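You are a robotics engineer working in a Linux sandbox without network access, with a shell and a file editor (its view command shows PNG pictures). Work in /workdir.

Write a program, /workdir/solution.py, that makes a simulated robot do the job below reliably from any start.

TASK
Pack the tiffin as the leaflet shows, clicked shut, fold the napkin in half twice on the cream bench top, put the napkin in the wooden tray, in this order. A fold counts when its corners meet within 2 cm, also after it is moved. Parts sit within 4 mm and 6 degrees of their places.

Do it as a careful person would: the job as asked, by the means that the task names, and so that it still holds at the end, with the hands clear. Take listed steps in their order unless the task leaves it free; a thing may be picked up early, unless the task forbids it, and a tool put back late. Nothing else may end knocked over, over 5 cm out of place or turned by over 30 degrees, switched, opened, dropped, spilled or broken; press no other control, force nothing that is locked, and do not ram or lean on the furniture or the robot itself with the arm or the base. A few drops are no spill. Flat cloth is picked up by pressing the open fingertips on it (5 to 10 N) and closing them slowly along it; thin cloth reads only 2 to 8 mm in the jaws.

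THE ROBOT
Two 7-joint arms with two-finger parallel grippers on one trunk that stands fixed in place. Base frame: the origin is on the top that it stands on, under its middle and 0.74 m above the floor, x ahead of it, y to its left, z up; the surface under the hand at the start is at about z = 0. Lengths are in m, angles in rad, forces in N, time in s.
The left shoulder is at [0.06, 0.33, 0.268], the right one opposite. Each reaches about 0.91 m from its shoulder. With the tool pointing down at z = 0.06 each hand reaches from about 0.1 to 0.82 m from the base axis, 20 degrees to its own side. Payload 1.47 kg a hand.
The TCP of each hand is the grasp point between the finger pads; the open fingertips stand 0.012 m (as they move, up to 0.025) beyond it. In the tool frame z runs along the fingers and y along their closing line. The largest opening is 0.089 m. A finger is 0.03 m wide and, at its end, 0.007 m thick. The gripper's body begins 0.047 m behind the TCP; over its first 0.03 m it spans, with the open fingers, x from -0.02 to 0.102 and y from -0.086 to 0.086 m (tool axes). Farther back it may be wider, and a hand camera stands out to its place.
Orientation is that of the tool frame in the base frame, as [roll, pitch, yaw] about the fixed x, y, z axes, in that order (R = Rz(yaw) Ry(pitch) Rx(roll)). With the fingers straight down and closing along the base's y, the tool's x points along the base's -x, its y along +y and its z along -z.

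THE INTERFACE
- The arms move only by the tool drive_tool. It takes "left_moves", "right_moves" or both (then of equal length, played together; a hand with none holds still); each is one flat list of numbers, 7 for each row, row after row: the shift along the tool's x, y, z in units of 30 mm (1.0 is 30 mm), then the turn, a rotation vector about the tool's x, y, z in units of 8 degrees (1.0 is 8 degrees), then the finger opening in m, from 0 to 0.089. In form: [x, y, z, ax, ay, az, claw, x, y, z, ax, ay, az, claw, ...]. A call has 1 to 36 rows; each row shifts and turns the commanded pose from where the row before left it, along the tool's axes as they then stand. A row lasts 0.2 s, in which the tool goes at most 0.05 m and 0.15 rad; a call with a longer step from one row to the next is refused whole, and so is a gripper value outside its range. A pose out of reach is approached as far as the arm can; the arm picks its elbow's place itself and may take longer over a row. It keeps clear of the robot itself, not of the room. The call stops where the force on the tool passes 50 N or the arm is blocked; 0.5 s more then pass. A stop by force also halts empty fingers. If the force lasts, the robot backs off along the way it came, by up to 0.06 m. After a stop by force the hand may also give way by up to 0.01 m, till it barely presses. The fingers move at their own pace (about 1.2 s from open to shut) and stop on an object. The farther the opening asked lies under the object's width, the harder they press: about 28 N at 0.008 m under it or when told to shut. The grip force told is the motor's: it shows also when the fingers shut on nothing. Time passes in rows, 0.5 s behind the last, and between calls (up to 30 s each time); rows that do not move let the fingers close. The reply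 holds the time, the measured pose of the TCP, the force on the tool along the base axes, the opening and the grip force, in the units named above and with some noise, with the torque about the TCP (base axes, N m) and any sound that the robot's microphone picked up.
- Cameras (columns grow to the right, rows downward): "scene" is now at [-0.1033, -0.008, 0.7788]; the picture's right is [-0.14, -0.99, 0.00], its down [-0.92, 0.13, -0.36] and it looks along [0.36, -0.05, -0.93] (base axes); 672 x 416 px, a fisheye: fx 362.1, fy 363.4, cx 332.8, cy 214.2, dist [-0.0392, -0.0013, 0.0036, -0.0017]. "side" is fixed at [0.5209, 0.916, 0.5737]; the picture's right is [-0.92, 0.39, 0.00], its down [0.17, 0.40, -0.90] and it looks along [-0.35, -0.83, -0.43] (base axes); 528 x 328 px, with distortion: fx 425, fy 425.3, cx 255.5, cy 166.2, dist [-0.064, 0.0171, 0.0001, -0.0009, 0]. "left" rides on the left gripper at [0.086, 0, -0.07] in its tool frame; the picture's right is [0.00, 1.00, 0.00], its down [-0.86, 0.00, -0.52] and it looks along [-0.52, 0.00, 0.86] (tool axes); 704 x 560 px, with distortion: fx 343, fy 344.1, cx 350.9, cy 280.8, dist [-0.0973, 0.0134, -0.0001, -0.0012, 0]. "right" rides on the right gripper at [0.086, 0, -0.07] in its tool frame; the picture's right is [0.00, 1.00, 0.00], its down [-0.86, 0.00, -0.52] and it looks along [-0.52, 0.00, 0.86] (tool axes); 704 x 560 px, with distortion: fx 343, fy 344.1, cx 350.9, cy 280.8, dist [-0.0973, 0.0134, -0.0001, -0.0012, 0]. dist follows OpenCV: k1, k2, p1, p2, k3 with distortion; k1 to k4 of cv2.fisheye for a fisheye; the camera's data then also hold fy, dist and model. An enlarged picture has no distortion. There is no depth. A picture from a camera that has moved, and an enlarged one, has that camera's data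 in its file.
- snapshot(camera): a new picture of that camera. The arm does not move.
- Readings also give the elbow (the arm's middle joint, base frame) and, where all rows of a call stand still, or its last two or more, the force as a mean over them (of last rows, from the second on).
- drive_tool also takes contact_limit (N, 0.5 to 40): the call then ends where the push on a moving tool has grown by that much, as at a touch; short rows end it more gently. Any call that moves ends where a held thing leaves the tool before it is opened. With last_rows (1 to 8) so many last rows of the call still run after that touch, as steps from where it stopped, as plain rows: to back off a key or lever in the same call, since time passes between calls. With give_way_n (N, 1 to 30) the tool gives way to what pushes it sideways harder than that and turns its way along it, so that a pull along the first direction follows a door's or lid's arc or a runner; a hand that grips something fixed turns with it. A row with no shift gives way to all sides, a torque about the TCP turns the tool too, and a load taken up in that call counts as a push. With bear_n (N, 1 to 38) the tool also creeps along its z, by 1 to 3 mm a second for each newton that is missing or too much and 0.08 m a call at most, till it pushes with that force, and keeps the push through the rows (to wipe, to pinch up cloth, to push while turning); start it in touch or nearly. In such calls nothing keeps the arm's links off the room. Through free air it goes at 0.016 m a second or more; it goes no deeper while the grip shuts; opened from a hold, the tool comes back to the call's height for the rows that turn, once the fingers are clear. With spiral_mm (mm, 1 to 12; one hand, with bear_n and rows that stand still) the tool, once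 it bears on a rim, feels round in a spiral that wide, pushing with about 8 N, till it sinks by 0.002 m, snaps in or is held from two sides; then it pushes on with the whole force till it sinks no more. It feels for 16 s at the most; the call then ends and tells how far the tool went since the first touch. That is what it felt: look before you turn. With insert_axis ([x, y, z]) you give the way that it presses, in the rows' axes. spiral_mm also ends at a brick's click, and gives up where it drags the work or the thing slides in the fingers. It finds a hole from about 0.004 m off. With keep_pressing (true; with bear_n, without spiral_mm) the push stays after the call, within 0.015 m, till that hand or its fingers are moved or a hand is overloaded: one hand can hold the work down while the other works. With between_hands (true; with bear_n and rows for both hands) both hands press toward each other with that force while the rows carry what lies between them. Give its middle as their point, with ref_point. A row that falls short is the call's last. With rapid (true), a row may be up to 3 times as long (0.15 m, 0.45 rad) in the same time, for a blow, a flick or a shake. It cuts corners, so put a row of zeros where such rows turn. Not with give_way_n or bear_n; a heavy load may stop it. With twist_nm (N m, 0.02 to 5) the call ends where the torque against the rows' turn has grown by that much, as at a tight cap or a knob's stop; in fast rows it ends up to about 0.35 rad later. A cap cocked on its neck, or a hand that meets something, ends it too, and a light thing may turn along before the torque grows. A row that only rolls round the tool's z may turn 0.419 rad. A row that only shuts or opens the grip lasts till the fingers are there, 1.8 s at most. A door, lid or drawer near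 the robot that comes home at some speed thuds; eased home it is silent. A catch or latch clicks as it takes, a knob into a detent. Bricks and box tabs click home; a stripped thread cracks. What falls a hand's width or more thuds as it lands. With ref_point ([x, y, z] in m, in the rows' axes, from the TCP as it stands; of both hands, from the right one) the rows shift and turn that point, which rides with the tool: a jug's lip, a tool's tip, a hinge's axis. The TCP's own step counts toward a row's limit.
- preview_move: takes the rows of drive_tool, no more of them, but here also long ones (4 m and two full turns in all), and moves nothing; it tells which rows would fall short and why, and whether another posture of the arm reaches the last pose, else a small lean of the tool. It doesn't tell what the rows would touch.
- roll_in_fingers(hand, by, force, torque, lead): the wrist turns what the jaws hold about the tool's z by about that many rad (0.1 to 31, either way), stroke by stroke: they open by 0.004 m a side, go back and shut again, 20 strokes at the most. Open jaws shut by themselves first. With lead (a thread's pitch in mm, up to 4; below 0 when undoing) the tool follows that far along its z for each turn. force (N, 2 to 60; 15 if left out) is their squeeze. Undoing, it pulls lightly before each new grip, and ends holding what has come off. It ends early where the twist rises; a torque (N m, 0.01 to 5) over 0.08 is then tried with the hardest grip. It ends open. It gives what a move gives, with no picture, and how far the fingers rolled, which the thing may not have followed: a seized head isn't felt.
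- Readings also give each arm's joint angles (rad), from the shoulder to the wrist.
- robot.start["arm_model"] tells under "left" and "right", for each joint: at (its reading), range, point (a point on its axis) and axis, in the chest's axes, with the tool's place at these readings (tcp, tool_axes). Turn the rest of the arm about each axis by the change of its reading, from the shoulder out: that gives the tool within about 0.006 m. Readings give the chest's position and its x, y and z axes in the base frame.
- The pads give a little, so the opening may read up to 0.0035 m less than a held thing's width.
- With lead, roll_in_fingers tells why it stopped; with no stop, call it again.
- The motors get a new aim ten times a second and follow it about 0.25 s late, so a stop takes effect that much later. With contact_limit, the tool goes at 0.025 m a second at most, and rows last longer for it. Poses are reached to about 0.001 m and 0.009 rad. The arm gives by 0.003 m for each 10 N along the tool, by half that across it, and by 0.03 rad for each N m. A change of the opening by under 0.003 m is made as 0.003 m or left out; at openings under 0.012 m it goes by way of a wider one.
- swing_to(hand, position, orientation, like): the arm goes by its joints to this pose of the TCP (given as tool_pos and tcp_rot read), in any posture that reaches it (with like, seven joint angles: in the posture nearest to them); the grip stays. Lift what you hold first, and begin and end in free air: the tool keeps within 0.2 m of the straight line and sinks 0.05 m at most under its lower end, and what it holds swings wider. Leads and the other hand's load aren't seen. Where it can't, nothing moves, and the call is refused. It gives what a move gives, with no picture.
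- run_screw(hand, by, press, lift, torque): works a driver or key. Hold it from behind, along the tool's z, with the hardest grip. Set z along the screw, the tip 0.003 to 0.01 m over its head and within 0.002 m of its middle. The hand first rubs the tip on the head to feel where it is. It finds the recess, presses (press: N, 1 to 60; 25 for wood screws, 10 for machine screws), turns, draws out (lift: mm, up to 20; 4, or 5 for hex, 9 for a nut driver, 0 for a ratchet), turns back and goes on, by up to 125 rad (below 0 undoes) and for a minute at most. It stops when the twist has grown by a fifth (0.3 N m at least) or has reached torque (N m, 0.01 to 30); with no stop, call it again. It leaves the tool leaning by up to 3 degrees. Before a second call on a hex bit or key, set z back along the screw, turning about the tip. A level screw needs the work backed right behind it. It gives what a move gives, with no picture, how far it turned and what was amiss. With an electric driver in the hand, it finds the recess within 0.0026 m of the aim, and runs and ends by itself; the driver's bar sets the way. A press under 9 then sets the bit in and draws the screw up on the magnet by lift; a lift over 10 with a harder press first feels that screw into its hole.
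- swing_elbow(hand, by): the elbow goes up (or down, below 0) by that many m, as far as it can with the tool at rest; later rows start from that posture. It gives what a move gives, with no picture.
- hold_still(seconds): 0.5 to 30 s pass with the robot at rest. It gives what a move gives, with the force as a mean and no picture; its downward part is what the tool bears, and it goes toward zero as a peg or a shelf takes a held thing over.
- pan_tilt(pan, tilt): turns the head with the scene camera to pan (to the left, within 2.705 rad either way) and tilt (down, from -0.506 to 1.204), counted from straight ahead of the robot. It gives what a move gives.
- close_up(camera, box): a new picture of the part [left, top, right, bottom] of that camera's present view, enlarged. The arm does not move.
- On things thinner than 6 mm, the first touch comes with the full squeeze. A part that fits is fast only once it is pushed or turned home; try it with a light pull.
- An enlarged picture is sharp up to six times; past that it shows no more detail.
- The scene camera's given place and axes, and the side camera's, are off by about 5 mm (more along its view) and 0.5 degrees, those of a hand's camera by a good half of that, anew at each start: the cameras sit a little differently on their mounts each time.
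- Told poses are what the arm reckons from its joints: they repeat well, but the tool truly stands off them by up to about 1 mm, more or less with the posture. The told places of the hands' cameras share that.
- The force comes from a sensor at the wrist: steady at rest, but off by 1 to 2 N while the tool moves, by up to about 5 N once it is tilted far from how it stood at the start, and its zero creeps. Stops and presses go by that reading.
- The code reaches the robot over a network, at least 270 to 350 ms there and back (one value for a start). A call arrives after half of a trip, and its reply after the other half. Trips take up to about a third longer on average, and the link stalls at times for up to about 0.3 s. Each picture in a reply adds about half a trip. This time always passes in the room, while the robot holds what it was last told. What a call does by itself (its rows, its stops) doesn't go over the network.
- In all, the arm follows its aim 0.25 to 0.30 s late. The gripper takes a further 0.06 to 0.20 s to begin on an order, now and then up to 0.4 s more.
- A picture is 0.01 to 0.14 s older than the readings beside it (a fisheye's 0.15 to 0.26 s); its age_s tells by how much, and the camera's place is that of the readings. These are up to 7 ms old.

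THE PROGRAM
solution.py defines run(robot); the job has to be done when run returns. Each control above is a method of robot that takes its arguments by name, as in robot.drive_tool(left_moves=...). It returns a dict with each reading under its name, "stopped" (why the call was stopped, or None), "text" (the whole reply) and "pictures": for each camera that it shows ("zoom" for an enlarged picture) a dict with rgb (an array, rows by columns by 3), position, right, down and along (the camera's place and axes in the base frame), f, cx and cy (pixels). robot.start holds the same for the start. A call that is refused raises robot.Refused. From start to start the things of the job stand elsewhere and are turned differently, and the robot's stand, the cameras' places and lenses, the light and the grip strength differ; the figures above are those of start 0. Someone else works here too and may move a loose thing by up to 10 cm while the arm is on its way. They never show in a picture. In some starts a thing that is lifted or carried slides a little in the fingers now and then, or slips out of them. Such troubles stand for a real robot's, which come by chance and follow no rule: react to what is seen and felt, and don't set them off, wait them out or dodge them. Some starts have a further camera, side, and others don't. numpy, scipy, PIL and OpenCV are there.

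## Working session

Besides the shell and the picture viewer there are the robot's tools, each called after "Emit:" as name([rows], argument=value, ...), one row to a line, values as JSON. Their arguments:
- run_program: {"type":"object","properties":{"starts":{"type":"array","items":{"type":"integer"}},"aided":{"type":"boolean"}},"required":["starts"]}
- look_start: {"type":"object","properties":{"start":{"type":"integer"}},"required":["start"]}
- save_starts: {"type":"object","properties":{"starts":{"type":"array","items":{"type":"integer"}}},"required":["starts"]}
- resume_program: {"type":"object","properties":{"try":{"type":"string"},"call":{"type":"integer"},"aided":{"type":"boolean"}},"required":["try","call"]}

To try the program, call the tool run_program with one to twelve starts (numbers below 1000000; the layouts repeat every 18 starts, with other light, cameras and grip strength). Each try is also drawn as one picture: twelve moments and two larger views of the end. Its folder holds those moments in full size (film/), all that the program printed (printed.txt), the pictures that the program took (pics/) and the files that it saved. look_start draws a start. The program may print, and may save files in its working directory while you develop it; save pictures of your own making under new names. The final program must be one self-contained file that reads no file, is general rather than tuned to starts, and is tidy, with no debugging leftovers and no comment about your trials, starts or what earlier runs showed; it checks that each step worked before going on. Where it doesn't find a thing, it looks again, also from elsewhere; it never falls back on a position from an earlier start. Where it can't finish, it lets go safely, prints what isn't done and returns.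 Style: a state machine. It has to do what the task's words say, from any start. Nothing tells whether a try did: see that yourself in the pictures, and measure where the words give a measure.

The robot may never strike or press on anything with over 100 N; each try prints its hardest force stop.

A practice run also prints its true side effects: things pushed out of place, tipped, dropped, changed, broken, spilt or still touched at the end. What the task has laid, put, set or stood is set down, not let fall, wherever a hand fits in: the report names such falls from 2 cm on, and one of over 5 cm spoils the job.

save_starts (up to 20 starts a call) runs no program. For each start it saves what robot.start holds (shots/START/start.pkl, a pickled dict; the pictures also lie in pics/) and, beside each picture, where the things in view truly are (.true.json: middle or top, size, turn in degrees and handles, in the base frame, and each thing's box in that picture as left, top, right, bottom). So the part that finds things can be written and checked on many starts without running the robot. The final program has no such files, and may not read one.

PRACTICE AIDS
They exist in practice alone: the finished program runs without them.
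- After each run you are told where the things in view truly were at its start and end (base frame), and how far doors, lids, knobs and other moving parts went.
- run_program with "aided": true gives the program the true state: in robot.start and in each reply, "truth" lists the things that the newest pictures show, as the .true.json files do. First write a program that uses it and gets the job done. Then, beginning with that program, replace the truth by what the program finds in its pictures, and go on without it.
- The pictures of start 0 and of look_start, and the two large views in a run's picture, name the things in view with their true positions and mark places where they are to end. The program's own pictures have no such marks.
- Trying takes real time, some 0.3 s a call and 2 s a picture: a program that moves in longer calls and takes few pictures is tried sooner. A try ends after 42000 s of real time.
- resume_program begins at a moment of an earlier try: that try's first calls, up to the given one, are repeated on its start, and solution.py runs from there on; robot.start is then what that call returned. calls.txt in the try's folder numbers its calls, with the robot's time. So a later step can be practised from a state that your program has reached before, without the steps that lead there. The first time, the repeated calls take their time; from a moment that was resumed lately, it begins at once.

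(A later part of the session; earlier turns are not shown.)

Emit:
run_program(starts=[36,38,39,41,42,43,44,46,47,49,51,53], aided=true)

```text
start 36: the program ran to its end; ended at 505 s after 186 calls; force stops 0; side effects: none; picture: runs/125_start36/film.png
truly, at the start (base frame, m): tiffin carrier middle [0.337, -0.1, 0.077], turned -47.0 degrees; yellow tin middle [0.459, 0.267, 0.029], turned -85.0 degrees; green tin middle [0.467, 0.115, 0.029], turned -90.0 degrees; red tin middle [0.35, 0.235, 0.029], turned -90.0 degrees; pickle pot middle [0.26, 0.272, 0.022], turned -90.0 degrees; steel cover middle [0.35, 0.115, 0.022], turned -90.0 degrees; tiffin spoon middle [0.209, 0.27, 0.066], turned -90.0 degrees; salt pot middle [0.26, 0.208, 0.027], turned -90.0 degrees; pickle lid middle [0.26, 0.145, 0.016], turned 90.0 degrees; carrying handle middle [0.113, 0.155, 0.007], turned -118.0 degrees; salt lid middle [0.26, 0.077, 0.016], turned 90.0 degrees; napkin middle [0.356, -0.279, 0.014], its own corners [[0.338, -0.331, 0.001], [0.257, -0.278, 0.03], [0.316, -0.133, 0.001], [0.498, -0.3, 0.0]], 40% lying open; cream bench top top [0.332, -0.175, 0.0], turned 90.0 degrees; napkin tray top [0.311, -0.555, 0.005], turned -101.0 degrees; leaflet middle [0.589, -0.278, 0.133], turned -95.0 degrees; yellow chopping board middle [0.352, 0.175, 0.023], turned -90.0 degrees
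truly, at the end (base frame, m): tiffin carrier middle [0.391, 0.412, 0.077], turned -54.0 degrees; yellow tin middle [0.459, 0.267, 0.029], turned -85.0 degrees; green tin middle [0.467, 0.115, 0.029], turned -90.0 degrees; red tin middle [0.35, 0.235, 0.029], turned -90.0 degrees; pickle pot middle [0.26, 0.272, 0.022], turned -90.0 degrees; steel cover middle [0.35, 0.115, 0.022], turned -90.0 degrees; tiffin spoon middle [0.209, 0.27, 0.066], turned -90.0 degrees; salt pot middle [0.26, 0.208, 0.027], turned -90.0 degrees; pickle lid middle [0.26, 0.145, 0.016], turned 90.0 degrees; carrying handle middle [0.113, 0.155, 0.007], turned -118.0 degrees; salt lid middle [0.26, 0.077, 0.016], turned 90.0 degrees; napkin middle [0.31, -0.558, 0.008], its own corners [[0.259, -0.483, 0.017], [0.25, -0.471, 0.007], [0.25, -0.468, 0.008], [0.258, -0.475, 0.013]], 27% lying open; cream bench top top [0.332, -0.175, 0.0], turned 90.0 degrees; napkin tray top [0.311, -0.555, 0.005], turned -101.0 degrees; wooden tray middle [0.311, -0.555, 0.011], turned -101.0 degrees; leaflet middle [0.588, -0.277, 0.133], turned -96.0 degrees
: w [23, 23] w [23, 23] spreads 2 S [[-4,-7],[-5,-2]] | sense 1 w [29, 32] qx[-8, -3, -5]y[-6, -2, -1] z[11, 7] =15 | qx[-9, -4, -6]y[-6, -3, -1] z[11, 7] =15 | w [23] qx[-13, -4, -2]y[-12, -9, 0] z[10, 6] =20 | at [-2, 13] -9 qx[-13, -6, -3]y[-11, -9, -1] z[10, 6] =20 |

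start 38: the program ran to its end; ended at 510 s after 192 calls; force stops 0; side effects: none; picture: runs/125_start38/film.png
truly, at the start (base frame, m): tiffin carrier middle [0.328, 0.181, 0.077], turned -31.0 degrees; yellow tin middle [0.467, 0.535, 0.029], turned -90.0 degrees; green tin middle [0.467, 0.415, 0.029], turned -90.0 degrees; red tin middle [0.35, 0.535, 0.029], turned -90.0 degrees; pickle pot middle [0.26, 0.572, 0.022], turned -90.0 degrees; steel cover middle [0.35, 0.415, 0.022], turned -90.0 degrees; tiffin spoon middle [0.209, 0.57, 0.066], turned -90.0 degrees; salt pot middle [0.26, 0.508, 0.027], turned -90.0 degrees; pickle lid middle [0.26, 0.445, 0.016], turned 90.0 degrees; carrying handle middle [0.17, 0.498, 0.015], turned 160.0 degrees; salt lid middle [0.26, 0.377, 0.016], turned 90.0 degrees; napkin middle [0.355, 0.018, 0.015], its own corners [[0.338, -0.032, 0.001], [0.257, 0.022, 0.03], [0.318, 0.166, 0.009], [0.483, -0.007, 0.001]], 41% lying open; cream bench top top [0.332, 0.125, 0.0], turned 90.0 degrees; napkin tray top [0.319, -0.227, 0.005], turned -88.0 degrees; leaflet middle [0.598, 0.008, 0.133], turned -87.0 degrees; wooden tray middle [0.319, -0.227, 0.011], turned -88.0 degrees
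truly, at the end (base frame, m): tiffin carrier middle [0.401, 0.707, 0.077], turned -31.0 degrees; yellow tin middle [0.467, 0.535, 0.029], turned -90.0 degrees; green tin middle [0.467, 0.415, 0.029], turned -90.0 degrees; red tin middle [0.35, 0.535, 0.029], turned -90.0 degrees; pickle pot middle [0.26, 0.572, 0.022], turned -90.0 degrees; steel cover middle [0.35, 0.415, 0.022], turned -90.0 degrees; tiffin spoon middle [0.209, 0.57, 0.066], turned -90.0 degrees; salt pot middle [0.26, 0.508, 0.027], turned -90.0 degrees; pickle lid middle [0.26, 0.445, 0.016], turned 90.0 degrees; carrying handle middle [0.17, 0.498, 0.015], turned 160.0 degrees; salt lid middle [0.26, 0.377, 0.016], turned 90.0 degrees; napkin middle [0.317, -0.228, 0.008], its own corners [[0.239, -0.169, 0.014], [0.241, -0.161, 0.006], [0.239, -0.158, 0.007], [0.244, -0.159, 0.008]], 26% lying open; cream bench top top [0.332, 0.125, 0.0], turned 90.0 degrees; napkin tray top [0.319, -0.227, 0.005], turned -88.0 degrees; wooden tray middle [0.319, -0.227, 0.011], turned -88.0 degrees; leaflet middle [0.598, 0.008, 0.133], turned -87.0 degrees
: w [23, 23] w [23, 23] spreads 2 S [[-5,-4],[-7,-4]] | sense 1 w [44, 32] qx[-10, -1, -6]y[1, -6, -4] z[5, 2] =12 | qx[-10, -1, -6]y[2, -6, -3] z[5, 2] =12 | w [37] qx[-11, -2, -4]y[0, -6, -3] z[9, 2] =14 | at [24, -8] 6 qx[-11, -1, -3]y[1, -5, -2] z[8, 2] =13 |

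start 39: the program ran to its end; ended at 516 s after 186 calls; force stops 0; side effects: none; picture: runs/125_start39/film.png
truly, at the start (base frame, m): tiffin carrier middle [0.334, 0.198, 0.077], turned -71.0 degrees; yellow tin middle [0.467, 0.535, 0.029], turned -90.0 degrees; green tin middle [0.467, 0.415, 0.029], turned -90.0 degrees; red tin middle [0.35, 0.535, 0.029], turned -90.0 degrees; pickle pot middle [0.26, 0.572, 0.022], turned -90.0 degrees; steel cover middle [0.35, 0.415, 0.022], turned -90.0 degrees; tiffin spoon middle [0.209, 0.57, 0.066], turned -90.0 degrees; salt pot middle [0.26, 0.508, 0.027], turned -90.0 degrees; pickle lid middle [0.26, 0.445, 0.016], turned 90.0 degrees; carrying handle middle [0.138, 0.514, 0.007], turned -94.0 degrees; salt lid middle [0.26, 0.377, 0.016], turned 90.0 degrees; napkin middle [0.355, 0.02, 0.015], its own corners [[0.338, -0.031, 0.001], [0.256, 0.022, 0.03], [0.313, 0.161, 0.019], [0.499, -0.002, 0.0]], 39% lying open; cream bench top top [0.332, 0.125, 0.0], turned 90.0 degrees; napkin tray top [0.329, -0.225, 0.005], turned -90.0 degrees; leaflet middle [0.591, 0.012, 0.133], turned -92.0 degrees; wooden tray middle [0.329, -0.225, 0.011], turned -90.0 degrees
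truly, at the end (base frame, m): tiffin carrier middle [0.385, 0.713, 0.077], turned -70.0 degrees; yellow tin middle [0.467, 0.535, 0.029], turned -90.0 degrees; green tin middle [0.467, 0.415, 0.029], turned -90.0 degrees; red tin middle [0.35, 0.535, 0.029], turned -90.0 degrees; pickle pot middle [0.26, 0.572, 0.022], turned -90.0 degrees; steel cover middle [0.35, 0.415, 0.022], turned -90.0 degrees; tiffin spoon middle [0.209, 0.57, 0.066], turned -90.0 degrees; salt pot middle [0.26, 0.508, 0.027], turned -90.0 degrees; pickle lid middle [0.26, 0.445, 0.016], turned 90.0 degrees; carrying handle middle [0.138, 0.514, 0.007], turned -94.0 degrees; salt lid middle [0.26, 0.377, 0.016], turned 90.0 degrees; napkin middle [0.33, -0.227, 0.008], its own corners [[0.264, -0.164, 0.017], [0.252, -0.153, 0.006], [0.251, -0.152, 0.007], [0.263, -0.154, 0.012]], 27% lying open; cream bench top top [0.332, 0.125, 0.0], turned 90.0 degrees; napkin tray top [0.329, -0.225, 0.005], turned -90.0 degrees; wooden tray middle [0.329, -0.225, 0.011], turned -90.0 degrees; leaflet middle [0.59, 0.012, 0.133], turned -92.0 degrees
: w [24, 20] w [20, 24] spreads 2 S [[-2,-7],[-4,-5]] | sense 1 w [82, 37] qx[-9, -2, -4]y[-7, -6, -4] z[11, 6] =15 | qx[-9, -2, -4]y[-8, -6, -4] z[11, 6] =16 | w [27] qx[-11, -2, -1]y[-13, -12, -2] z[11, 6] =20 | at [3, 10] -6 qx[-12, -2, -1]y[-13, -12, -1] z[11, 6] =20 |

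start 41: the program ran to its end; ended at 496 s after 179 calls; force stops 0; side effects: none; picture: runs/125_start41/film.png
truly, at the start (base frame, m): tiffin carrier middle [0.271, 0.188, 0.077], turned -104.0 degrees; yellow tin middle [0.459, 0.515, 0.029], turned -94.0 degrees; green tin middle [0.451, 0.395, 0.029], turned -94.0 degrees; red tin middle [0.343, 0.523, 0.029], turned -94.0 degrees; pickle pot middle [0.256, 0.566, 0.022], turned -94.0 degrees; steel cover middle [0.334, 0.403, 0.022], turned -94.0 degrees; tiffin spoon middle [0.205, 0.568, 0.066], turned -94.0 degrees; salt pot middle [0.251, 0.502, 0.027], turned -94.0 degrees; pickle lid middle [0.247, 0.439, 0.016], turned 86.0 degrees; carrying handle middle [0.153, 0.507, 0.014], turned 143.0 degrees; salt lid middle [0.242, 0.372, 0.016], turned 86.0 degrees; napkin middle [0.356, 0.02, 0.014], its own corners [[0.338, -0.031, 0.001], [0.256, 0.022, 0.03], [0.314, 0.165, 0.01], [0.506, -0.016, 0.003]], 42% lying open; cream bench top top [0.332, 0.125, 0.0], turned 90.0 degrees; napkin tray top [0.326, -0.224, 0.005], turned -88.0 degrees; leaflet middle [0.615, 0.078, 0.133], turned -91.0 degrees; wooden tray middle [0.326, -0.224, 0.011], turned -88.0 degrees
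truly, at the end (base frame, m): tiffin carrier middle [0.378, 0.714, 0.077], turned -105.0 degrees; yellow tin middle [0.459, 0.515, 0.029], turned -94.0 degrees; green tin middle [0.451, 0.395, 0.029], turned -94.0 degrees; red tin middle [0.343, 0.523, 0.029], turned -94.0 degrees; pickle pot middle [0.256, 0.566, 0.022], turned -94.0 degrees; steel cover middle [0.334, 0.403, 0.022], turned -94.0 degrees; tiffin spoon middle [0.205, 0.568, 0.066], turned -94.0 degrees; salt pot middle [0.251, 0.502, 0.027], turned -94.0 degrees; pickle lid middle [0.247, 0.439, 0.016], turned 86.0 degrees; carrying handle middle [0.153, 0.507, 0.014], turned 143.0 degrees; salt lid middle [0.242, 0.372, 0.016], turned 86.0 degrees; napkin middle [0.329, -0.225, 0.007], its own corners [[0.259, -0.162, 0.018], [0.255, -0.152, 0.006], [0.253, -0.149, 0.007], [0.257, -0.156, 0.011]], 26% lying open; cream bench top top [0.332, 0.125, 0.0], turned 90.0 degrees; napkin tray top [0.326, -0.224, 0.005], turned -88.0 degrees; wooden tray middle [0.326, -0.224, 0.011], turned -88.0 degrees
: w [24, 20] w [20, 20] spreads 1 S [[-7,-7],[-8,-6]] | sense 1 w [37, 27] qx[-15, -8, -8]y[-5, -2, -6] z[12, 5] =19 | qx[-15, -8, -8]y[-5, -3, -6] z[12, 5] =19 | w [31] qx[-13, -7, -3]y[-6, -4, -2] z[12, 5] =18 | at [-10, 16] -13 qx[-13, -7, -3]y[-6, -4, -2] z[12, 5] =18 |

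start 42: the program ran to its end; ended at 534 s after 197 calls; force stops 0; side effects: none; picture: runs/125_start42/film.png
truly, at the start (base frame, m): tiffin carrier middle [0.325, -0.078, 0.077], turned 115.0 degrees; yellow tin middle [0.459, 0.233, 0.029], turned -90.0 degrees; green tin middle [0.458, 0.113, 0.029], turned -90.0 degrees; red tin middle [0.342, 0.266, 0.029], turned 176.0 degrees; pickle pot middle [0.252, 0.271, 0.022], turned -90.0 degrees; steel cover middle [0.341, 0.114, 0.022], turned -90.0 degrees; tiffin spoon middle [0.201, 0.27, 0.066], turned -90.0 degrees; salt pot middle [0.224, 0.213, 0.027], turned 171.0 degrees; pickle lid middle [0.252, 0.144, 0.016], turned 90.0 degrees; carrying handle middle [0.146, 0.168, 0.007], turned 102.0 degrees; salt lid middle [0.251, 0.076, 0.016], turned 90.0 degrees; napkin middle [0.355, -0.281, 0.014], its own corners [[0.338, -0.331, 0.001], [0.257, -0.277, 0.03], [0.315, -0.147, 0.022], [0.478, -0.305, 0.001]], 39% lying open; cream bench top top [0.332, -0.175, 0.0], turned 90.0 degrees; napkin tray top [0.26, -0.611, 0.005], turned -93.0 degrees; leaflet middle [0.577, -0.263, 0.133], turned -92.0 degrees; yellow chopping board middle [0.344, 0.174, 0.023], turned -90.0 degrees
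truly, at the end (base frame, m): tiffin carrier middle [0.417, 0.451, 0.077], turned 115.0 degrees; yellow tin middle [0.459, 0.233, 0.029], turned -90.0 degrees; green tin middle [0.458, 0.113, 0.029], turned -90.0 degrees; red tin middle [0.342, 0.266, 0.029], turned 176.0 degrees; pickle pot middle [0.252, 0.271, 0.022], turned -90.0 degrees; steel cover middle [0.341, 0.114, 0.022], turned -90.0 degrees; tiffin spoon middle [0.201, 0.27, 0.066], turned -90.0 degrees; salt pot middle [0.224, 0.213, 0.027], turned 171.0 degrees; pickle lid middle [0.252, 0.144, 0.016], turned 90.0 degrees; carrying handle middle [0.146, 0.168, 0.007], turned 102.0 degrees; salt lid middle [0.251, 0.076, 0.016], turned 90.0 degrees; napkin middle [0.263, -0.612, 0.007], its own corners [[0.194, -0.545, 0.019], [0.194, -0.536, 0.006], [0.196, -0.531, 0.006], [0.196, -0.536, 0.011]], 26% lying open; cream bench top top [0.332, -0.175, 0.0], turned 90.0 degrees; napkin tray top [0.26, -0.611, 0.005], turned -93.0 degrees; wooden tray middle [0.26, -0.611, 0.011], turned -93.0 degrees
: w [23, 19] w [19, 19] spreads 2 S [[-8,-4],[-7,-1]] | sense 1 w [27, 27] qx[-14, -5, -7]y[2, -1, 0] z[12, 5] =18 | qx[-13, -5, -6]y[1, -1, 0] z[13, 5] =18 | w [30] qx[-14, -5, -6]y[1, -1, 2] z[13, 5] =19 | at [-1, 7] -10 qx[-14, -5, -5]y[1, 0, 2] z[13, 5] =19 |

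start 43: the program ran to its end; ended at 503 s after 184 calls; force stops 0; side effects: none; picture: runs/125_start43/film.png
truly, at the start (base frame, m): tiffin carrier middle [0.37, 0.217, 0.077], turned 174.0 degrees; yellow tin middle [0.467, 0.535, 0.029], turned -90.0 degrees; green tin middle [0.466, 0.392, 0.029], turned 170.0 degrees; red tin middle [0.35, 0.535, 0.029], turned -90.0 degrees; pickle pot middle [0.26, 0.572, 0.022], turned -90.0 degrees; steel cover middle [0.35, 0.415, 0.022], turned -90.0 degrees; tiffin spoon middle [0.209, 0.57, 0.066], turned -90.0 degrees; salt pot middle [0.26, 0.508, 0.027], turned -90.0 degrees; pickle lid middle [0.26, 0.445, 0.016], turned 90.0 degrees; carrying handle middle [0.105, 0.463, 0.007], turned -61.0 degrees; salt lid middle [0.236, 0.345, 0.014], turned 68.0 degrees; napkin middle [0.356, 0.02, 0.014], its own corners [[0.338, -0.031, 0.001], [0.256, 0.022, 0.03], [0.316, 0.167, 0.002], [0.502, -0.007, 0.0]], 41% lying open; cream bench top top [0.332, 0.125, 0.0], turned 90.0 degrees; napkin tray top [0.332, -0.26, 0.005], turned -90.0 degrees; leaflet middle [0.598, 0.063, 0.133], turned -93.0 degrees; wooden tray middle [0.332, -0.26, 0.011], turned -90.0 degrees
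truly, at the end (base frame, m): tiffin carrier middle [0.406, 0.751, 0.077], turned 144.0 degrees; yellow tin middle [0.467, 0.535, 0.029], turned -90.0 degrees; green tin middle [0.466, 0.392, 0.029], turned 170.0 degrees; red tin middle [0.35, 0.535, 0.029], turned -90.0 degrees; pickle pot middle [0.26, 0.572, 0.022], turned -90.0 degrees; steel cover middle [0.35, 0.415, 0.022], turned -90.0 degrees; tiffin spoon middle [0.209, 0.57, 0.066], turned -90.0 degrees; salt pot middle [0.26, 0.508, 0.027], turned -90.0 degrees; pickle lid middle [0.26, 0.445, 0.016], turned 90.0 degrees; carrying handle middle [0.105, 0.463, 0.007], turned -61.0 degrees; salt lid middle [0.236, 0.345, 0.014], turned 68.0 degrees; napkin middle [0.33, -0.26, 0.008], its own corners [[0.254, -0.196, 0.018], [0.259, -0.188, 0.006], [0.256, -0.186, 0.007], [0.255, -0.188, 0.011]], 26% lying open; cream bench top top [0.332, 0.125, 0.0], turned 90.0 degrees; napkin tray top [0.332, -0.26, 0.005], turned -90.0 degrees; wooden tray middle [0.332, -0.26, 0.011], turned -90.0 degrees
: w [23, 21] w [21, 23] spreads 2 S [[-4,-7],[-3,-5]] | sense 1 w [27, 32] qx[-8, -2, -3]y[0, 0, -4] z[12, 6] =14 | qx[-9, -2, -4]y[0, 0, -4] z[12, 6] =14 | w [27] qx[-9, -1, -2]y[2, 0, -3] z[12, 5] =14 | at [28, -1] 5 qx[-10, -2, -2]y[2, 1, -3] z[12, 5] =15 |

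start 44: the program ran to its end; ended at 500 s after 187 calls; force stops 0; side effects: none; picture: runs/125_start44/film.png
truly, at the start (base frame, m): tiffin carrier middle [0.311, 0.247, 0.077], turned 177.0 degrees; yellow tin middle [0.456, 0.579, 0.029], turned -6.0 degrees; green tin middle [0.466, 0.393, 0.029], turned -22.0 degrees; red tin middle [0.337, 0.558, 0.029], turned -2.0 degrees; pickle pot middle [0.25, 0.57, 0.022], turned -88.0 degrees; steel cover middle [0.346, 0.416, 0.022], turned -88.0 degrees; tiffin spoon middle [0.199, 0.566, 0.066], turned -88.0 degrees; salt pot middle [0.253, 0.506, 0.027], turned -88.0 degrees; pickle lid middle [0.255, 0.443, 0.016], turned 92.0 degrees; carrying handle middle [0.112, 0.441, 0.007], turned -34.0 degrees; salt lid middle [0.257, 0.375, 0.016], turned 92.0 degrees; napkin middle [0.355, 0.021, 0.014], its own corners [[0.338, -0.031, 0.001], [0.256, 0.022, 0.03], [0.315, 0.167, 0.001], [0.493, 0.004, 0.0]], 40% lying open; cream bench top top [0.332, 0.125, 0.0], turned 90.0 degrees; napkin tray top [0.315, -0.224, 0.005], turned -90.0 degrees; leaflet middle [0.579, 0.043, 0.133], turned -85.0 degrees; red tape gun middle [0.241, 0.939, 0.029], turned 10.0 degrees
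truly, at the end (base frame, m): tiffin carrier middle [0.393, 0.749, 0.077], turned 178.0 degrees; yellow tin middle [0.456, 0.579, 0.029], turned -6.0 degrees; green tin middle [0.466, 0.393, 0.029], turned -22.0 degrees; red tin middle [0.337, 0.558, 0.029], turned -2.0 degrees; pickle pot middle [0.25, 0.57, 0.022], turned -88.0 degrees; steel cover middle [0.346, 0.416, 0.022], turned -88.0 degrees; tiffin spoon middle [0.199, 0.566, 0.066], turned -88.0 degrees; salt pot middle [0.253, 0.506, 0.027], turned -88.0 degrees; pickle lid middle [0.255, 0.443, 0.016], turned 92.0 degrees; carrying handle middle [0.112, 0.441, 0.007], turned -34.0 degrees; salt lid middle [0.257, 0.375, 0.016], turned 92.0 degrees; napkin middle [0.316, -0.226, 0.008], its own corners [[0.248, -0.168, 0.017], [0.242, -0.151, 0.006], [0.239, -0.149, 0.007], [0.246, -0.154, 0.011]], 27% lying open; cream bench top top [0.332, 0.125, 0.0], turned 90.0 degrees; napkin tray top [0.315, -0.224, 0.005], turned -90.0 degrees; wooden tray middle [0.315, -0.224, 0.011], turned -90.0 degrees; leaflet middle [0.576, 0.044, 0.133], turned -86.0 degrees
: w [20, 16] w [20, 20] spreads 2 S [[-3,-7],[-5,-6]] | sense 1 w [36, 32] qx[-15, -4, -4]y[-2, -1, -6] z[11, 6] =19 | qx[-15, -5, -5]y[-2, -2, -6] z[11, 6] =19 | w [16] qx[-18, -5, -2]y[-9, -7, -2] z[11, 5] =23 | [check_tray: the corners of the second fold do not me] at [-1, 8] -7 qx[-19, -5, -2]y[-9, -7, -3] z[11, 5] =23 |

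start 46: the program ran to its end; ended at 476 s after 173 calls; force stops 0; side effects: none; picture: runs/125_start46/film.png
truly, at the start (base frame, m): tiffin carrier middle [0.357, 0.014, 0.077], turned -10.0 degrees; yellow tin middle [0.46, 0.382, 0.029], turned 92.0 degrees; green tin middle [0.449, 0.24, 0.029], turned 91.0 degrees; red tin middle [0.348, 0.334, 0.029], turned -89.0 degrees; pickle pot middle [0.258, 0.37, 0.022], turned -89.0 degrees; steel cover middle [0.349, 0.214, 0.022], turned -89.0 degrees; tiffin spoon middle [0.207, 0.368, 0.066], turned -89.0 degrees; salt pot middle [0.258, 0.306, 0.027], turned -89.0 degrees; pickle lid middle [0.259, 0.243, 0.016], turned 91.0 degrees; carrying handle middle [0.129, 0.197, 0.007], turned 31.0 degrees; salt lid middle [0.217, 0.157, 0.016], turned -63.0 degrees; napkin middle [0.356, -0.18, 0.014], its own corners [[0.338, -0.231, 0.001], [0.256, -0.178, 0.03], [0.312, -0.037, 0.012], [0.507, -0.213, 0.0]], 41% lying open; cream bench top top [0.332, -0.075, 0.0], turned 90.0 degrees; napkin tray top [0.308, -0.428, 0.005], turned -84.0 degrees; yellow chopping board middle [0.351, 0.274, 0.023], turned -89.0 degrees; leaflet middle [0.599, -0.186, 0.133], turned -89.0 degrees
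truly, at the end (base frame, m): tiffin carrier middle [0.401, 0.508, 0.077], turned -30.0 degrees; yellow tin middle [0.46, 0.382, 0.029], turned 92.0 degrees; green tin middle [0.449, 0.24, 0.029], turned 91.0 degrees; red tin middle [0.348, 0.334, 0.029], turned -89.0 degrees; pickle pot middle [0.258, 0.37, 0.022], turned -89.0 degrees; steel cover middle [0.349, 0.214, 0.022], turned -89.0 degrees; tiffin spoon middle [0.207, 0.368, 0.066], turned -89.0 degrees; salt pot middle [0.258, 0.306, 0.027], turned -89.0 degrees; pickle lid middle [0.259, 0.243, 0.016], turned 91.0 degrees; carrying handle middle [0.129, 0.197, 0.007], turned 31.0 degrees; salt lid middle [0.217, 0.157, 0.016], turned -63.0 degrees; napkin middle [0.307, -0.426, 0.007], its own corners [[0.231, -0.369, 0.017], [0.225, -0.363, 0.006], [0.225, -0.359, 0.006], [0.226, -0.363, 0.008]], 26% lying open; cream bench top top [0.332, -0.075, 0.0], turned 90.0 degrees; napkin tray top [0.308, -0.428, 0.005], turned -84.0 degrees; wooden tray middle [0.308, -0.428, 0.011], turned -84.0 degrees; leaflet middle [0.599, -0.186, 0.133], turned -89.0 degrees
: w [24, 20] w [20, 20] spreads 1 S [[-6,-7],[-6,-3]] | sense 1 w [31, 31] qx[-10, -6, -7]y[-4, 1, -1] z[11, 2] =15 | qx[-10, -6, -7]y[-4, 0, -1] z[11, 2] =16 | w [31] qx[-11, -4, -4]y[-5, 0, 0] z[11, 2] =16 | at [2, 7] -8 qx[-11, -4, -4]y[-5, -1, 0] z[11, 2] =16 |

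start 47: the program ran to its end; ended at 493 s after 174 calls; force stops 0; side effects: none; picture: runs/125_start47/film.png
truly, at the start (base frame, m): tiffin carrier middle [0.324, 0.013, 0.077], turned -7.0 degrees; yellow tin middle [0.467, 0.335, 0.029], turned -90.0 degrees; green tin middle [0.467, 0.215, 0.029], turned -90.0 degrees; red tin middle [0.35, 0.335, 0.029], turned -90.0 degrees; pickle pot middle [0.268, 0.374, 0.022], turned -116.0 degrees; steel cover middle [0.35, 0.215, 0.022], turned -90.0 degrees; tiffin spoon middle [0.209, 0.37, 0.066], turned -90.0 degrees; salt pot middle [0.26, 0.308, 0.027], turned -90.0 degrees; pickle lid middle [0.26, 0.245, 0.016], turned 90.0 degrees; carrying handle middle [0.147, 0.217, 0.013], turned 21.0 degrees; salt lid middle [0.26, 0.177, 0.016], turned 90.0 degrees; napkin middle [0.357, -0.18, 0.014], its own corners [[0.338, -0.231, 0.001], [0.256, -0.178, 0.03], [0.318, -0.038, 0.02], [0.508, -0.217, 0.003]], 42% lying open; cream bench top top [0.332, -0.075, 0.0], turned 90.0 degrees; napkin tray top [0.308, -0.456, 0.005], turned -82.0 degrees; leaflet middle [0.602, -0.094, 0.133], turned -87.0 degrees; yellow chopping board middle [0.352, 0.275, 0.023], turned -90.0 degrees
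truly, at the end (base frame, m): tiffin carrier middle [0.407, 0.509, 0.077], turned -18.0 degrees; yellow tin middle [0.467, 0.335, 0.029], turned -90.0 degrees; green tin middle [0.467, 0.215, 0.029], turned -90.0 degrees; red tin middle [0.35, 0.335, 0.029], turned -90.0 degrees; pickle pot middle [0.268, 0.374, 0.022], turned -116.0 degrees; steel cover middle [0.35, 0.215, 0.022], turned -90.0 degrees; tiffin spoon middle [0.209, 0.37, 0.066], turned -90.0 degrees; salt pot middle [0.26, 0.308, 0.027], turned -90.0 degrees; pickle lid middle [0.26, 0.245, 0.016], turned 90.0 degrees; carrying handle middle [0.147, 0.217, 0.013], turned 21.0 degrees; salt lid middle [0.26, 0.177, 0.016], turned 90.0 degrees; napkin middle [0.306, -0.456, 0.008], its own corners [[0.236, -0.4, 0.013], [0.22, -0.392, 0.006], [0.219, -0.389, 0.007], [0.236, -0.39, 0.015]], 27% lying open; cream bench top top [0.332, -0.075, 0.0], turned 90.0 degrees; napkin tray top [0.308, -0.456, 0.005], turned -82.0 degrees; wooden tray middle [0.308, -0.456, 0.011], turned -82.0 degrees
: w [23, 23] w [21, 23] spreads 1 S [[-6,-5],[-6,-5]] | sense 1 w [28, 32] qx[-9, 0, -6]y[-12, -14, -3] z[7, 7] =17 | qx[-8, 0, -6]y[-12, -13, -3] z[7, 8] =16 | w [21] qx[-13, -3, -3]y[-15, -17, -1] z[7, 9] =21 | at [-2, 10] -5 qx[-13, -3, -3]y[-16, -17, -1] z[7, 9] =21 |

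start 49: the program ran to its end; ended at 479 s after 177 calls; force stops 0; side effects: none; picture: runs/125_start49/film.png
truly, at the start (base frame, m): tiffin carrier middle [0.367, 0.217, 0.077], turned 0.0 degrees; yellow tin middle [0.464, 0.558, 0.029], turned 98.0 degrees; green tin middle [0.467, 0.415, 0.029], turned -90.0 degrees; red tin middle [0.35, 0.535, 0.029], turned -90.0 degrees; pickle pot middle [0.26, 0.572, 0.022], turned -90.0 degrees; steel cover middle [0.35, 0.415, 0.022], turned -90.0 degrees; tiffin spoon middle [0.209, 0.57, 0.066], turned -90.0 degrees; salt pot middle [0.26, 0.508, 0.027], turned -90.0 degrees; pickle lid middle [0.26, 0.445, 0.016], turned 90.0 degrees; carrying handle middle [0.14, 0.552, 0.007], turned 66.0 degrees; salt lid middle [0.26, 0.377, 0.016], turned 90.0 degrees; napkin middle [0.355, 0.02, 0.014], its own corners [[0.338, -0.031, 0.001], [0.256, 0.022, 0.03], [0.316, 0.165, 0.001], [0.506, -0.015, 0.002]], 41% lying open; cream bench top top [0.332, 0.125, 0.0], turned 90.0 degrees; napkin tray top [0.316, -0.258, 0.005], turned -91.0 degrees; leaflet middle [0.602, 0.049, 0.133], turned -88.0 degrees; wooden tray middle [0.316, -0.258, 0.011], turned -91.0 degrees
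truly, at the end (base frame, m): tiffin carrier middle [0.403, 0.71, 0.077], turned -23.0 degrees; yellow tin middle [0.464, 0.558, 0.029], turned 98.0 degrees; green tin middle [0.467, 0.415, 0.029], turned -90.0 degrees; red tin middle [0.35, 0.535, 0.029], turned -90.0 degrees; pickle pot middle [0.26, 0.572, 0.022], turned -90.0 degrees; steel cover middle [0.35, 0.415, 0.022], turned -90.0 degrees; tiffin spoon middle [0.209, 0.57, 0.066], turned -90.0 degrees; salt pot middle [0.26, 0.508, 0.027], turned -90.0 degrees; pickle lid middle [0.26, 0.445, 0.016], turned 90.0 degrees; carrying handle middle [0.14, 0.552, 0.007], turned 66.0 degrees; salt lid middle [0.26, 0.377, 0.016], turned 90.0 degrees; napkin middle [0.317, -0.259, 0.007], its own corners [[0.248, -0.193, 0.017], [0.245, -0.183, 0.006], [0.244, -0.182, 0.007], [0.252, -0.184, 0.013]], 26% lying open; cream bench top top [0.332, 0.125, 0.0], turned 90.0 degrees; napkin tray top [0.316, -0.258, 0.005], turned -91.0 degrees; wooden tray middle [0.316, -0.258, 0.011], turned -91.0 degrees
: w [21, 21] w [21, 21] spreads 1 S [[-4,-3],[-7,-7]] | sense 1 w [28, 32] qx[-14, -2, -6]y[-5, -8, -6] z[11, 7] =18 | qx[-14, -3, -6]y[-5, -8, -6] z[11, 6] =18 | w [28] qx[-10, -1, -1]y[-4, -7, 0] z[11, 7] =15 | at [-5, 20] -10 qx[-11, -2, -1]y[-4, -8, -1] z[11, 7] =15 |

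start 51: the program ran to its end; ended at 476 s after 168 calls; force stops 0; side effects: none; picture: runs/125_start51/film.png
truly, at the start (base frame, m): tiffin carrier middle [0.364, 0.229, 0.077], turned 69.0 degrees; yellow tin middle [0.467, 0.535, 0.029], turned -90.0 degrees; green tin middle [0.467, 0.415, 0.029], turned -90.0 degrees; red tin middle [0.35, 0.535, 0.029], turned -90.0 degrees; pickle pot middle [0.26, 0.572, 0.022], turned -90.0 degrees; steel cover middle [0.35, 0.415, 0.022], turned -90.0 degrees; tiffin spoon middle [0.209, 0.57, 0.066], turned -90.0 degrees; salt pot middle [0.26, 0.508, 0.027], turned -90.0 degrees; pickle lid middle [0.247, 0.419, 0.016], turned 20.0 degrees; carrying handle middle [0.141, 0.475, 0.007], turned 103.0 degrees; salt lid middle [0.224, 0.358, 0.016], turned 88.0 degrees; napkin middle [0.356, 0.02, 0.014], its own corners [[0.338, -0.031, 0.001], [0.256, 0.02, 0.026], [0.322, 0.168, 0.001], [0.48, -0.002, 0.001]], 40% lying open; cream bench top top [0.332, 0.125, 0.0], turned 90.0 degrees; napkin tray top [0.313, -0.199, 0.005], turned -80.0 degrees; leaflet middle [0.58, 0.026, 0.133], turned -91.0 degrees; wooden tray middle [0.313, -0.199, 0.011], turned -80.0 degrees
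truly, at the end (base frame, m): tiffin carrier middle [0.426, 0.738, 0.077], turned 69.0 degrees; yellow tin middle [0.467, 0.535, 0.029], turned -90.0 degrees; green tin middle [0.467, 0.415, 0.029], turned -90.0 degrees; red tin middle [0.35, 0.535, 0.029], turned -90.0 degrees; pickle pot middle [0.26, 0.572, 0.022], turned -90.0 degrees; steel cover middle [0.35, 0.415, 0.022], turned -90.0 degrees; tiffin spoon middle [0.209, 0.57, 0.066], turned -90.0 degrees; salt pot middle [0.26, 0.508, 0.027], turned -90.0 degrees; pickle lid middle [0.247, 0.419, 0.016], turned 20.0 degrees; carrying handle middle [0.141, 0.475, 0.007], turned 103.0 degrees; salt lid middle [0.224, 0.358, 0.016], turned 88.0 degrees; napkin middle [0.311, -0.202, 0.007], its own corners [[0.226, -0.15, 0.01], [0.226, -0.142, 0.006], [0.224, -0.141, 0.007], [0.245, -0.154, 0.007]], 26% lying open; cream bench top top [0.332, 0.125, 0.0], turned 90.0 degrees; napkin tray top [0.313, -0.199, 0.005], turned -80.0 degrees; wooden tray middle [0.313, -0.199, 0.011], turned -80.0 degrees; leaflet middle [0.58, 0.026, 0.133], turned -91.0 degrees
: w [26, 26] w [19, 19] spreads 1 S [[17,-6],[8,6]] | sense 1 w [35, 35] qx[-9, -3, 8]y[-13, 5, 6] z[1, 3] =26 | qx[-10, -4, 8]y[-14, 4, 5] z[1, 3] =25 | w [32] qx[-15, -7, 2]y[-16, 2, 2] z[1, 5] =25 | at [-9, 16] -15 qx[-15, -8, 1]y[-16, 2, 2] z[1, 4] =25 |

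start 53: the program ran to its end; ended at 349 s after 133 calls; force stops 0; side effects: none; picture: runs/125_start53/film.png
truly, at the start (base frame, m): tiffin carrier middle [0.309, 0.25, 0.077], turned -102.0 degrees; yellow tin middle [0.417, 0.585, 0.029], turned -90.0 degrees; green tin middle [0.417, 0.465, 0.029], turned -90.0 degrees; red tin middle [0.307, 0.613, 0.029], turned 103.0 degrees; pickle pot middle [0.21, 0.622, 0.022], turned -90.0 degrees; steel cover middle [0.307, 0.505, 0.022], turned -91.0 degrees; tiffin spoon middle [0.159, 0.62, 0.066], turned -90.0 degrees; salt pot middle [0.206, 0.509, 0.027], turned -4.0 degrees; pickle lid middle [0.295, 0.403, 0.016], turned 152.0 degrees; carrying handle middle [0.098, 0.454, 0.012], turned -44.0 degrees; salt lid middle [0.21, 0.427, 0.016], turned 90.0 degrees; napkin middle [0.306, 0.07, 0.015], its own corners [[0.288, 0.019, 0.001], [0.206, 0.072, 0.03], [0.262, 0.203, 0.031], [0.458, 0.036, 0.003]], 39% lying open; cream bench top top [0.282, 0.175, 0.0], turned 90.0 degrees; napkin tray top [0.264, -0.183, 0.005], turned -85.0 degrees; leaflet middle [0.555, 0.062, 0.133], turned -91.0 degrees; wooden tray middle [0.264, -0.183, 0.011], turned -85.0 degrees
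truly, at the end (base frame, m): tiffin carrier middle [0.379, 0.781, 0.077], turned -98.0 degrees; yellow tin middle [0.417, 0.585, 0.029], turned -90.0 degrees; green tin middle [0.417, 0.465, 0.029], turned -90.0 degrees; red tin middle [0.307, 0.613, 0.029], turned 103.0 degrees; pickle pot middle [0.21, 0.622, 0.022], turned -90.0 degrees; steel cover middle [0.307, 0.505, 0.022], turned -91.0 degrees; tiffin spoon middle [0.159, 0.62, 0.066], turned -90.0 degrees; salt pot middle [0.206, 0.509, 0.027], turned -4.0 degrees; pickle lid middle [0.295, 0.403, 0.016], turned 152.0 degrees; carrying handle middle [0.098, 0.454, 0.012], turned -44.0 degrees; salt lid middle [0.21, 0.427, 0.016], turned 90.0 degrees; napkin middle [0.261, 0.062, 0.002], its own corners [[0.425, 0.022, 0.001], [0.129, -0.035, 0.001], [0.122, -0.04, 0.001], [0.42, 0.015, 0.001]], 51% lying open; cream bench top top [0.282, 0.175, 0.0], turned 90.0 degrees; napkin tray top [0.264, -0.183, 0.005], turned -85.0 degrees; leaflet middle [0.555, 0.062, 0.133], turned -91.0 degrees; wooden tray middle [0.264, -0.183, 0.011], turned -85.0 degrees
: w [24, 20] w [24, 20] spreads 1 [check_strip: there is no clear way for the arm] sense None S [[-6,-6],[-8,-4]] | 
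  File "solution.py", line 933, in travel
    raise Setback('there is no clear way for the arm')
<run_path>.Setback: there is no clear way for the arm
```

```bash
cd /workdir
for s in 36 38 39 41 42 43 44 46 47 49 51; do echo == $s; grep -E "strip|quarter|in tray| stow " runs/125_start$s/log.txt | grep -v STATE | cut -c1-130; done; echo; cut -c1-200 runs/125_start51/log.txt | sed -n 8,60p
```

```text
== 36
329 strip [152, 306] 303 across [-1, -2] along [5, -2] [0.82 0.83] true [[5,-155,1],[2,148,1],[0,153,2],[-2,-151,1]]
416 quarter [152, 151] beyond [4, 4] top [148, 146] 0.86 true [[-72,-69,12],[-76,-75,1],[-81,-76,2],[-77,-74,8]] 15
458 quarter [153, 150] beyond [7, 4] top [145, 146] 0.82 true [[-66,-69,12],[-70,-74,1],[-76,-75,2],[-71,-72,8]] 15
458 stow right 1 0.15 0.0
488 quarter [154, 155] beyond [14, 8] top [140, 148] 0.82 true [[-64,-68,17],[-74,-80,7],[-77,-80,8],[-72,-71,13]] 20
488 in tray 95
504 quarter [154, 154] beyond [14, 8] top [140, 147] 0.8 true [[-65,-67,17],[-75,-78,7],[-78,-78,8],[-73,-69,13]] 20
504 in tray 79
== 38
332 strip [153, 306] 304 across [-2, -1] along [4, -3] [0.79 0.87] true [[4,-155,1],[5,147,1],[1,154,2],[0,-150,5]]
407 quarter [155, 152] beyond [4, -1] top [150, 152] 0.76 true [[-72,-78,6],[-76,-73,1],[-82,-76,2],[-81,-70,3]] 12
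450 quarter [155, 153] beyond [7, 0] top [148, 153] 0.74 true [[-69,-78,6],[-73,-74,1],[-79,-77,2],[-78,-71,3]] 12
450 stow right 1 0.3 0.0
483 quarter [154, 157] beyond [8, 0] top [146, 157] 0.78 true [[-65,-77,15],[-73,-74,6],[-77,-77,7],[-75,-72,8]] 14
483 in tray 99
509 quarter [154, 155] beyond [7, -1] top [147, 155] 0.82 true [[-69,-77,14],[-77,-75,6],[-80,-77,7],[-79,-72,8]] 13
509 in tray 79
== 39
346 strip [152, 305] 303 across [-2, -2] along [3, -3] [0.87 0.86] true [[6,-153,1],[5,149,1],[0,153,2],[-1,-151,1]]
422 quarter [153, 153] beyond [6, 3] top [147, 150] 0.83 true [[-70,-71,12],[-76,-74,1],[-80,-77,2],[-78,-72,7]] 15
458 quarter [152, 152] beyond [9, 5] top [143, 147] 0.83 true [[-66,-70,12],[-72,-74,1],[-76,-77,2],[-74,-71,7]] 16
458 stow right 1 0.3 0.0
488 quarter [155, 157] beyond [13, 8] top [142, 149] 0.79 true [[-64,-71,17],[-75,-81,6],[-75,-84,7],[-73,-71,12]] 20
488 in tray 90
515 quarter [155, 156] beyond [12, 8] top [142, 149] 0.85 true [[-63,-71,17],[-74,-83,6],[-75,-84,7],[-73,-72,12]] 20
515 in tray 80
== 41
326 strip [152, 306] 302 across [-2, -2] along [7, -3] [0.79 0.83] true [[8,-158,1],[4,144,1],[-2,152,2],[1,-151,1]]
401 quarter [153, 152] beyond [8, 0] top [146, 152] 0.81 true [[-67,-75,13],[-73,-73,1],[-81,-79,2],[-73,-77,6]] 19
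436 quarter [155, 152] beyond [11, 1] top [144, 151] 0.78 true [[-63,-73,13],[-69,-72,1],[-77,-78,2],[-69,-75,6]] 19
436 stow right 1 0.3 0.0
466 quarter [154, 152] beyond [11, 0] top [143, 152] 0.81 true [[-63,-73,18],[-73,-77,6],[-76,-78,7],[-69,-75,11]] 18
466 in tray 98
495 quarter [154, 152] beyond [10, 0] top [144, 152] 0.86 true [[-64,-74,18],[-74,-78,6],[-77,-80,7],[-70,-76,11]] 18
495 in tray 78
== 42
353 strip [152, 306] 303 across [-1, -1] along [8, -2] [0.79 0.87] true [[6,-159,1],[-1,145,1],[-2,153,2],[3,-151,1]]
441 quarter [153, 153] beyond [6, 1] top [147, 152] 0.84 true [[-70,-76,13],[-77,-74,1],[-84,-74,2],[-79,-73,6]] 18
484 quarter [154, 153] beyond [10, 1] top [144, 152] 0.78 true [[-66,-76,14],[-73,-75,1],[-80,-75,2],[-75,-73,6]] 18
484 stow right 1 0.15 0.0
514 quarter [155, 153] beyond [10, 0] top [145, 153] 0.79 true [[-66,-76,19],[-74,-77,6],[-79,-76,6],[-75,-74,11]] 19
514 in tray 90
532 quarter [154, 152] beyond [9, -1] top [145, 152] 0.86 true [[-66,-77,19],[-75,-77,6],[-80,-75,6],[-75,-75,11]] 19
532 in tray 77
== 43
332 strip [152, 305] 303 across [-2, -2] along [3, -2] [0.86 0.86] true [[7,-155,1],[3,148,1],[-2,151,2],[0,-152,1]]
408 quarter [152, 152] beyond [3, 0] top [149, 152] 0.87 true [[-70,-78,13],[-75,-74,1],[-78,-78,2],[-76,-78,7]] 14
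446 quarter [151, 154] beyond [6, 2] top [146, 152] 0.87 true [[-67,-76,13],[-73,-73,1],[-76,-76,2],[-74,-76,7]] 14
446 stow right 1 0.0 0.0
476 quarter [152, 154] beyond [5, 0] top [147, 154] 0.83 true [[-67,-80,18],[-73,-76,6],[-75,-78,7],[-74,-79,11]] 14
476 in tray 100
502 quarter [153, 154] beyond [6, 1] top [148, 153] 0.88 true [[-68,-80,18],[-76,-75,6],[-78,-77,7],[-76,-79,11]] 15
502 in tray 78
== 44
334 strip [153, 306] 303 across [-2, -2] along [4, -2] [0.83 0.85] true [[5,-154,1],[5,148,1],[-1,153,1],[-2,-151,1]]
408 quarter [153, 151] beyond [8, 0] top [144, 151] 0.89 true [[-66,-76,12],[-77,-72,1],[-81,-77,1],[-77,-77,7]] 19
437 quarter [152, 151] beyond [11, 1] top [141, 150] 0.86 true [[-61,-74,12],[-72,-71,1],[-77,-77,1],[-72,-75,7]] 19
437 stow right 1 0.3 0.0
470 quarter [155, 153] beyond [17, 5] top [138, 148] 0.81 true [[-57,-73,17],[-74,-79,6],[-75,-82,7],[-70,-75,11]] 23
499 quarter [154, 154] beyond [16, 4] top [138, 151] 0.86 true [[-58,-73,17],[-75,-79,6],[-77,-82,7],[-72,-75,11]] 23
499 in tray 80
== 46
304 strip [152, 306] 302 across [-2, -1] along [7, -2] [0.8  0.83] true [[8,-157,1],[2,146,1],[-1,152,1],[1,-151,1]]
384 quarter [153, 151] beyond [5, 0] top [148, 150] 0.84 true [[-72,-71,12],[-75,-75,1],[-82,-76,1],[-76,-77,3]] 15
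421 quarter [153, 153] beyond [8, 2] top [145, 151] 0.82 true [[-69,-72,12],[-72,-75,1],[-79,-76,1],[-73,-77,3]] 16
421 stow right -1 0.3 -0.1
451 quarter [154, 151] beyond [9, 2] top [145, 149] 0.87 true [[-68,-72,17],[-75,-77,6],[-79,-77,6],[-75,-77,8]] 16
451 in tray 87
475 quarter [154, 150] beyond [9, 1] top [145, 149] 0.85 true [[-68,-72,17],[-74,-78,6],[-78,-77,6],[-74,-77,8]] 16
475 in tray 78
== 47
317 strip [152, 307] 303 across [-1, -2] along [6, -2] [0.82 0.89] true [[7,-160,1],[-2,143,1],[-7,149,1],[1,-154,1]]
401 quarter [154, 153] beyond [5, 7] top [149, 146] 0.71 true [[-67,-71,8],[-70,-80,1],[-76,-83,1],[-76,-69,8]] 17
441 quarter [154, 153] beyond [9, 7] top [145, 146] 0.7 true [[-66,-67,8],[-69,-76,1],[-75,-79,1],[-75,-65,9]] 16
441 stow right -1 0.3 -0.2
472 quarter [153, 160] beyond [12, 11] top [141, 148] 0.7 true [[-62,-68,13],[-71,-83,6],[-75,-84,7],[-72,-67,15]] 21
472 in tray 92
492 quarter [154, 158] beyond [13, 10] top [141, 147] 0.69 true [[-61,-69,13],[-70,-84,6],[-73,-85,7],[-71,-68,15]] 21
492 in tray 80
== 49
300 strip [153, 306] 304 across [-2, -2] along [5, -3] [0.82 0.87] true [[1,-155,1],[7,147,1],[-1,154,2],[-1,-151,1]]
376 quarter [153, 150] beyond [8, 2] top [146, 148] 0.89 true [[-68,-73,12],[-76,-73,1],[-82,-79,2],[-80,-70,8]] 18
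419 quarter [154, 149] beyond [11, 2] top [143, 147] 0.87 true [[-65,-72,12],[-73,-71,1],[-78,-77,2],[-76,-69,7]] 18
419 stow right 1 0.0 0.0
452 quarter [152, 150] beyond [9, 2] top [143, 149] 0.85 true [[-64,-74,17],[-73,-78,6],[-74,-78,7],[-73,-71,13]] 15
452 in tray 101
477 quarter [152, 151] beyond [9, 1] top [143, 150] 0.86 true [[-65,-75,17],[-75,-78,6],[-76,-79,7],[-74,-71,13]] 15
477 in tray 77
== 51
296 strip [150, 306] 303 across [-1, -1] along [5, -3] [0.76 0.86] true [[8,-157,1],[5,144,1],[-1,152,1],[14,-140,14]]
374 quarter [154, 150] beyond [6, -1] top [148, 150] 0.8 true [[-69,-78,4],[-72,-73,1],[-80,-80,2],[-62,-60,2]] 26
416 quarter [154, 151] beyond [8, 0] top [145, 151] 0.78 true [[-68,-77,4],[-72,-73,1],[-79,-79,2],[-62,-60,2]] 25
416 stow right 1 0.3 0.0
450 quarter [153, 152] beyond [8, 0] top [145, 152] 0.8 true [[-66,-79,11],[-73,-78,6],[-75,-80,7],[-58,-62,7]] 25
450 in tray 101
475 quarter [153, 152] beyond [8, -1] top [146, 152] 0.8 true [[-69,-79,10],[-77,-77,6],[-78,-79,7],[-61,-61,7]] 25
475 in tray 78

111 room -5 32 1
111 site [290, 230] -90 (-1, -1)
129 lean 0.0 0.0 0.0
129 sight 0.83 [1, 0]
129 sight 0.42 [-2, -1]
156 w [0.0026, 0.0026]
172 hang True 0.1338
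185 STATE first_fold call 60
196 pair 295 1 [0.83 0.87 0.84 0.84]
196 site [305, -40] -90 (1, 1)
246 lean 0.0 0.0 0.0
246 sight 0.84 [0, -3]
246 sight 0.89 [-1, -2]
269 w [0.0019, 0.0019]
277 hang True 0.1334
296 strip [150, 306] 303 across [-1, -1] along [5, -3] [0.76 0.86] true [[8,-157,1],[5,144,1],[-1,152,1],[14,-140,14]]
296 STATE second_fold call 94
296 site 1 [0.2 0.2] [9, 12, 12, 10, 13, 18]
312 sight 0.67 [-1, -5]
312 sight 0.58 [0, -2]
324 w [0.0035, 0.0035]
327 sight 0.89 [-8, 3]
336 laid
352 stroked
365 stroked
374 quarter [154, 150] beyond [6, -1] top [148, 150] 0.8 true [[-69,-78,4],[-72,-73,1],[-80,-80,2],[-62,-60,2]] 26
374 STATE slide call 125
379 refit tray [2, -2, 0] 0.85
379 slide left [-81, -10, -2] -112
408 STATE stow call 136
416 quarter [154, 151] beyond [8, 0] top [145, 151] 0.78 true [[-68,-77,4],[-72,-73,1],[-79,-79,2],[-62,-60,2]] 25
416 stow right 1 0.3 0.0
435 w [0.0032]
435 mid
442 end
450 quarter [153, 152] beyond [8, 0] top [145, 152] 0.8 true [[-66,-79,11],[-73,-78,6],[-75,-80,7],[-58,-62,7]] 25
450 in tray 101
450 STATE centre call 156
450 slide left [-14, -12, -1] 15
475 quarter [153, 152] beyond [8, -1] top [146, 152] 0.8 true [[-69,-79,10],[-77,-77,6],[-78,-79,7],[-61,-61,7]] 25
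475 in tray 78
```

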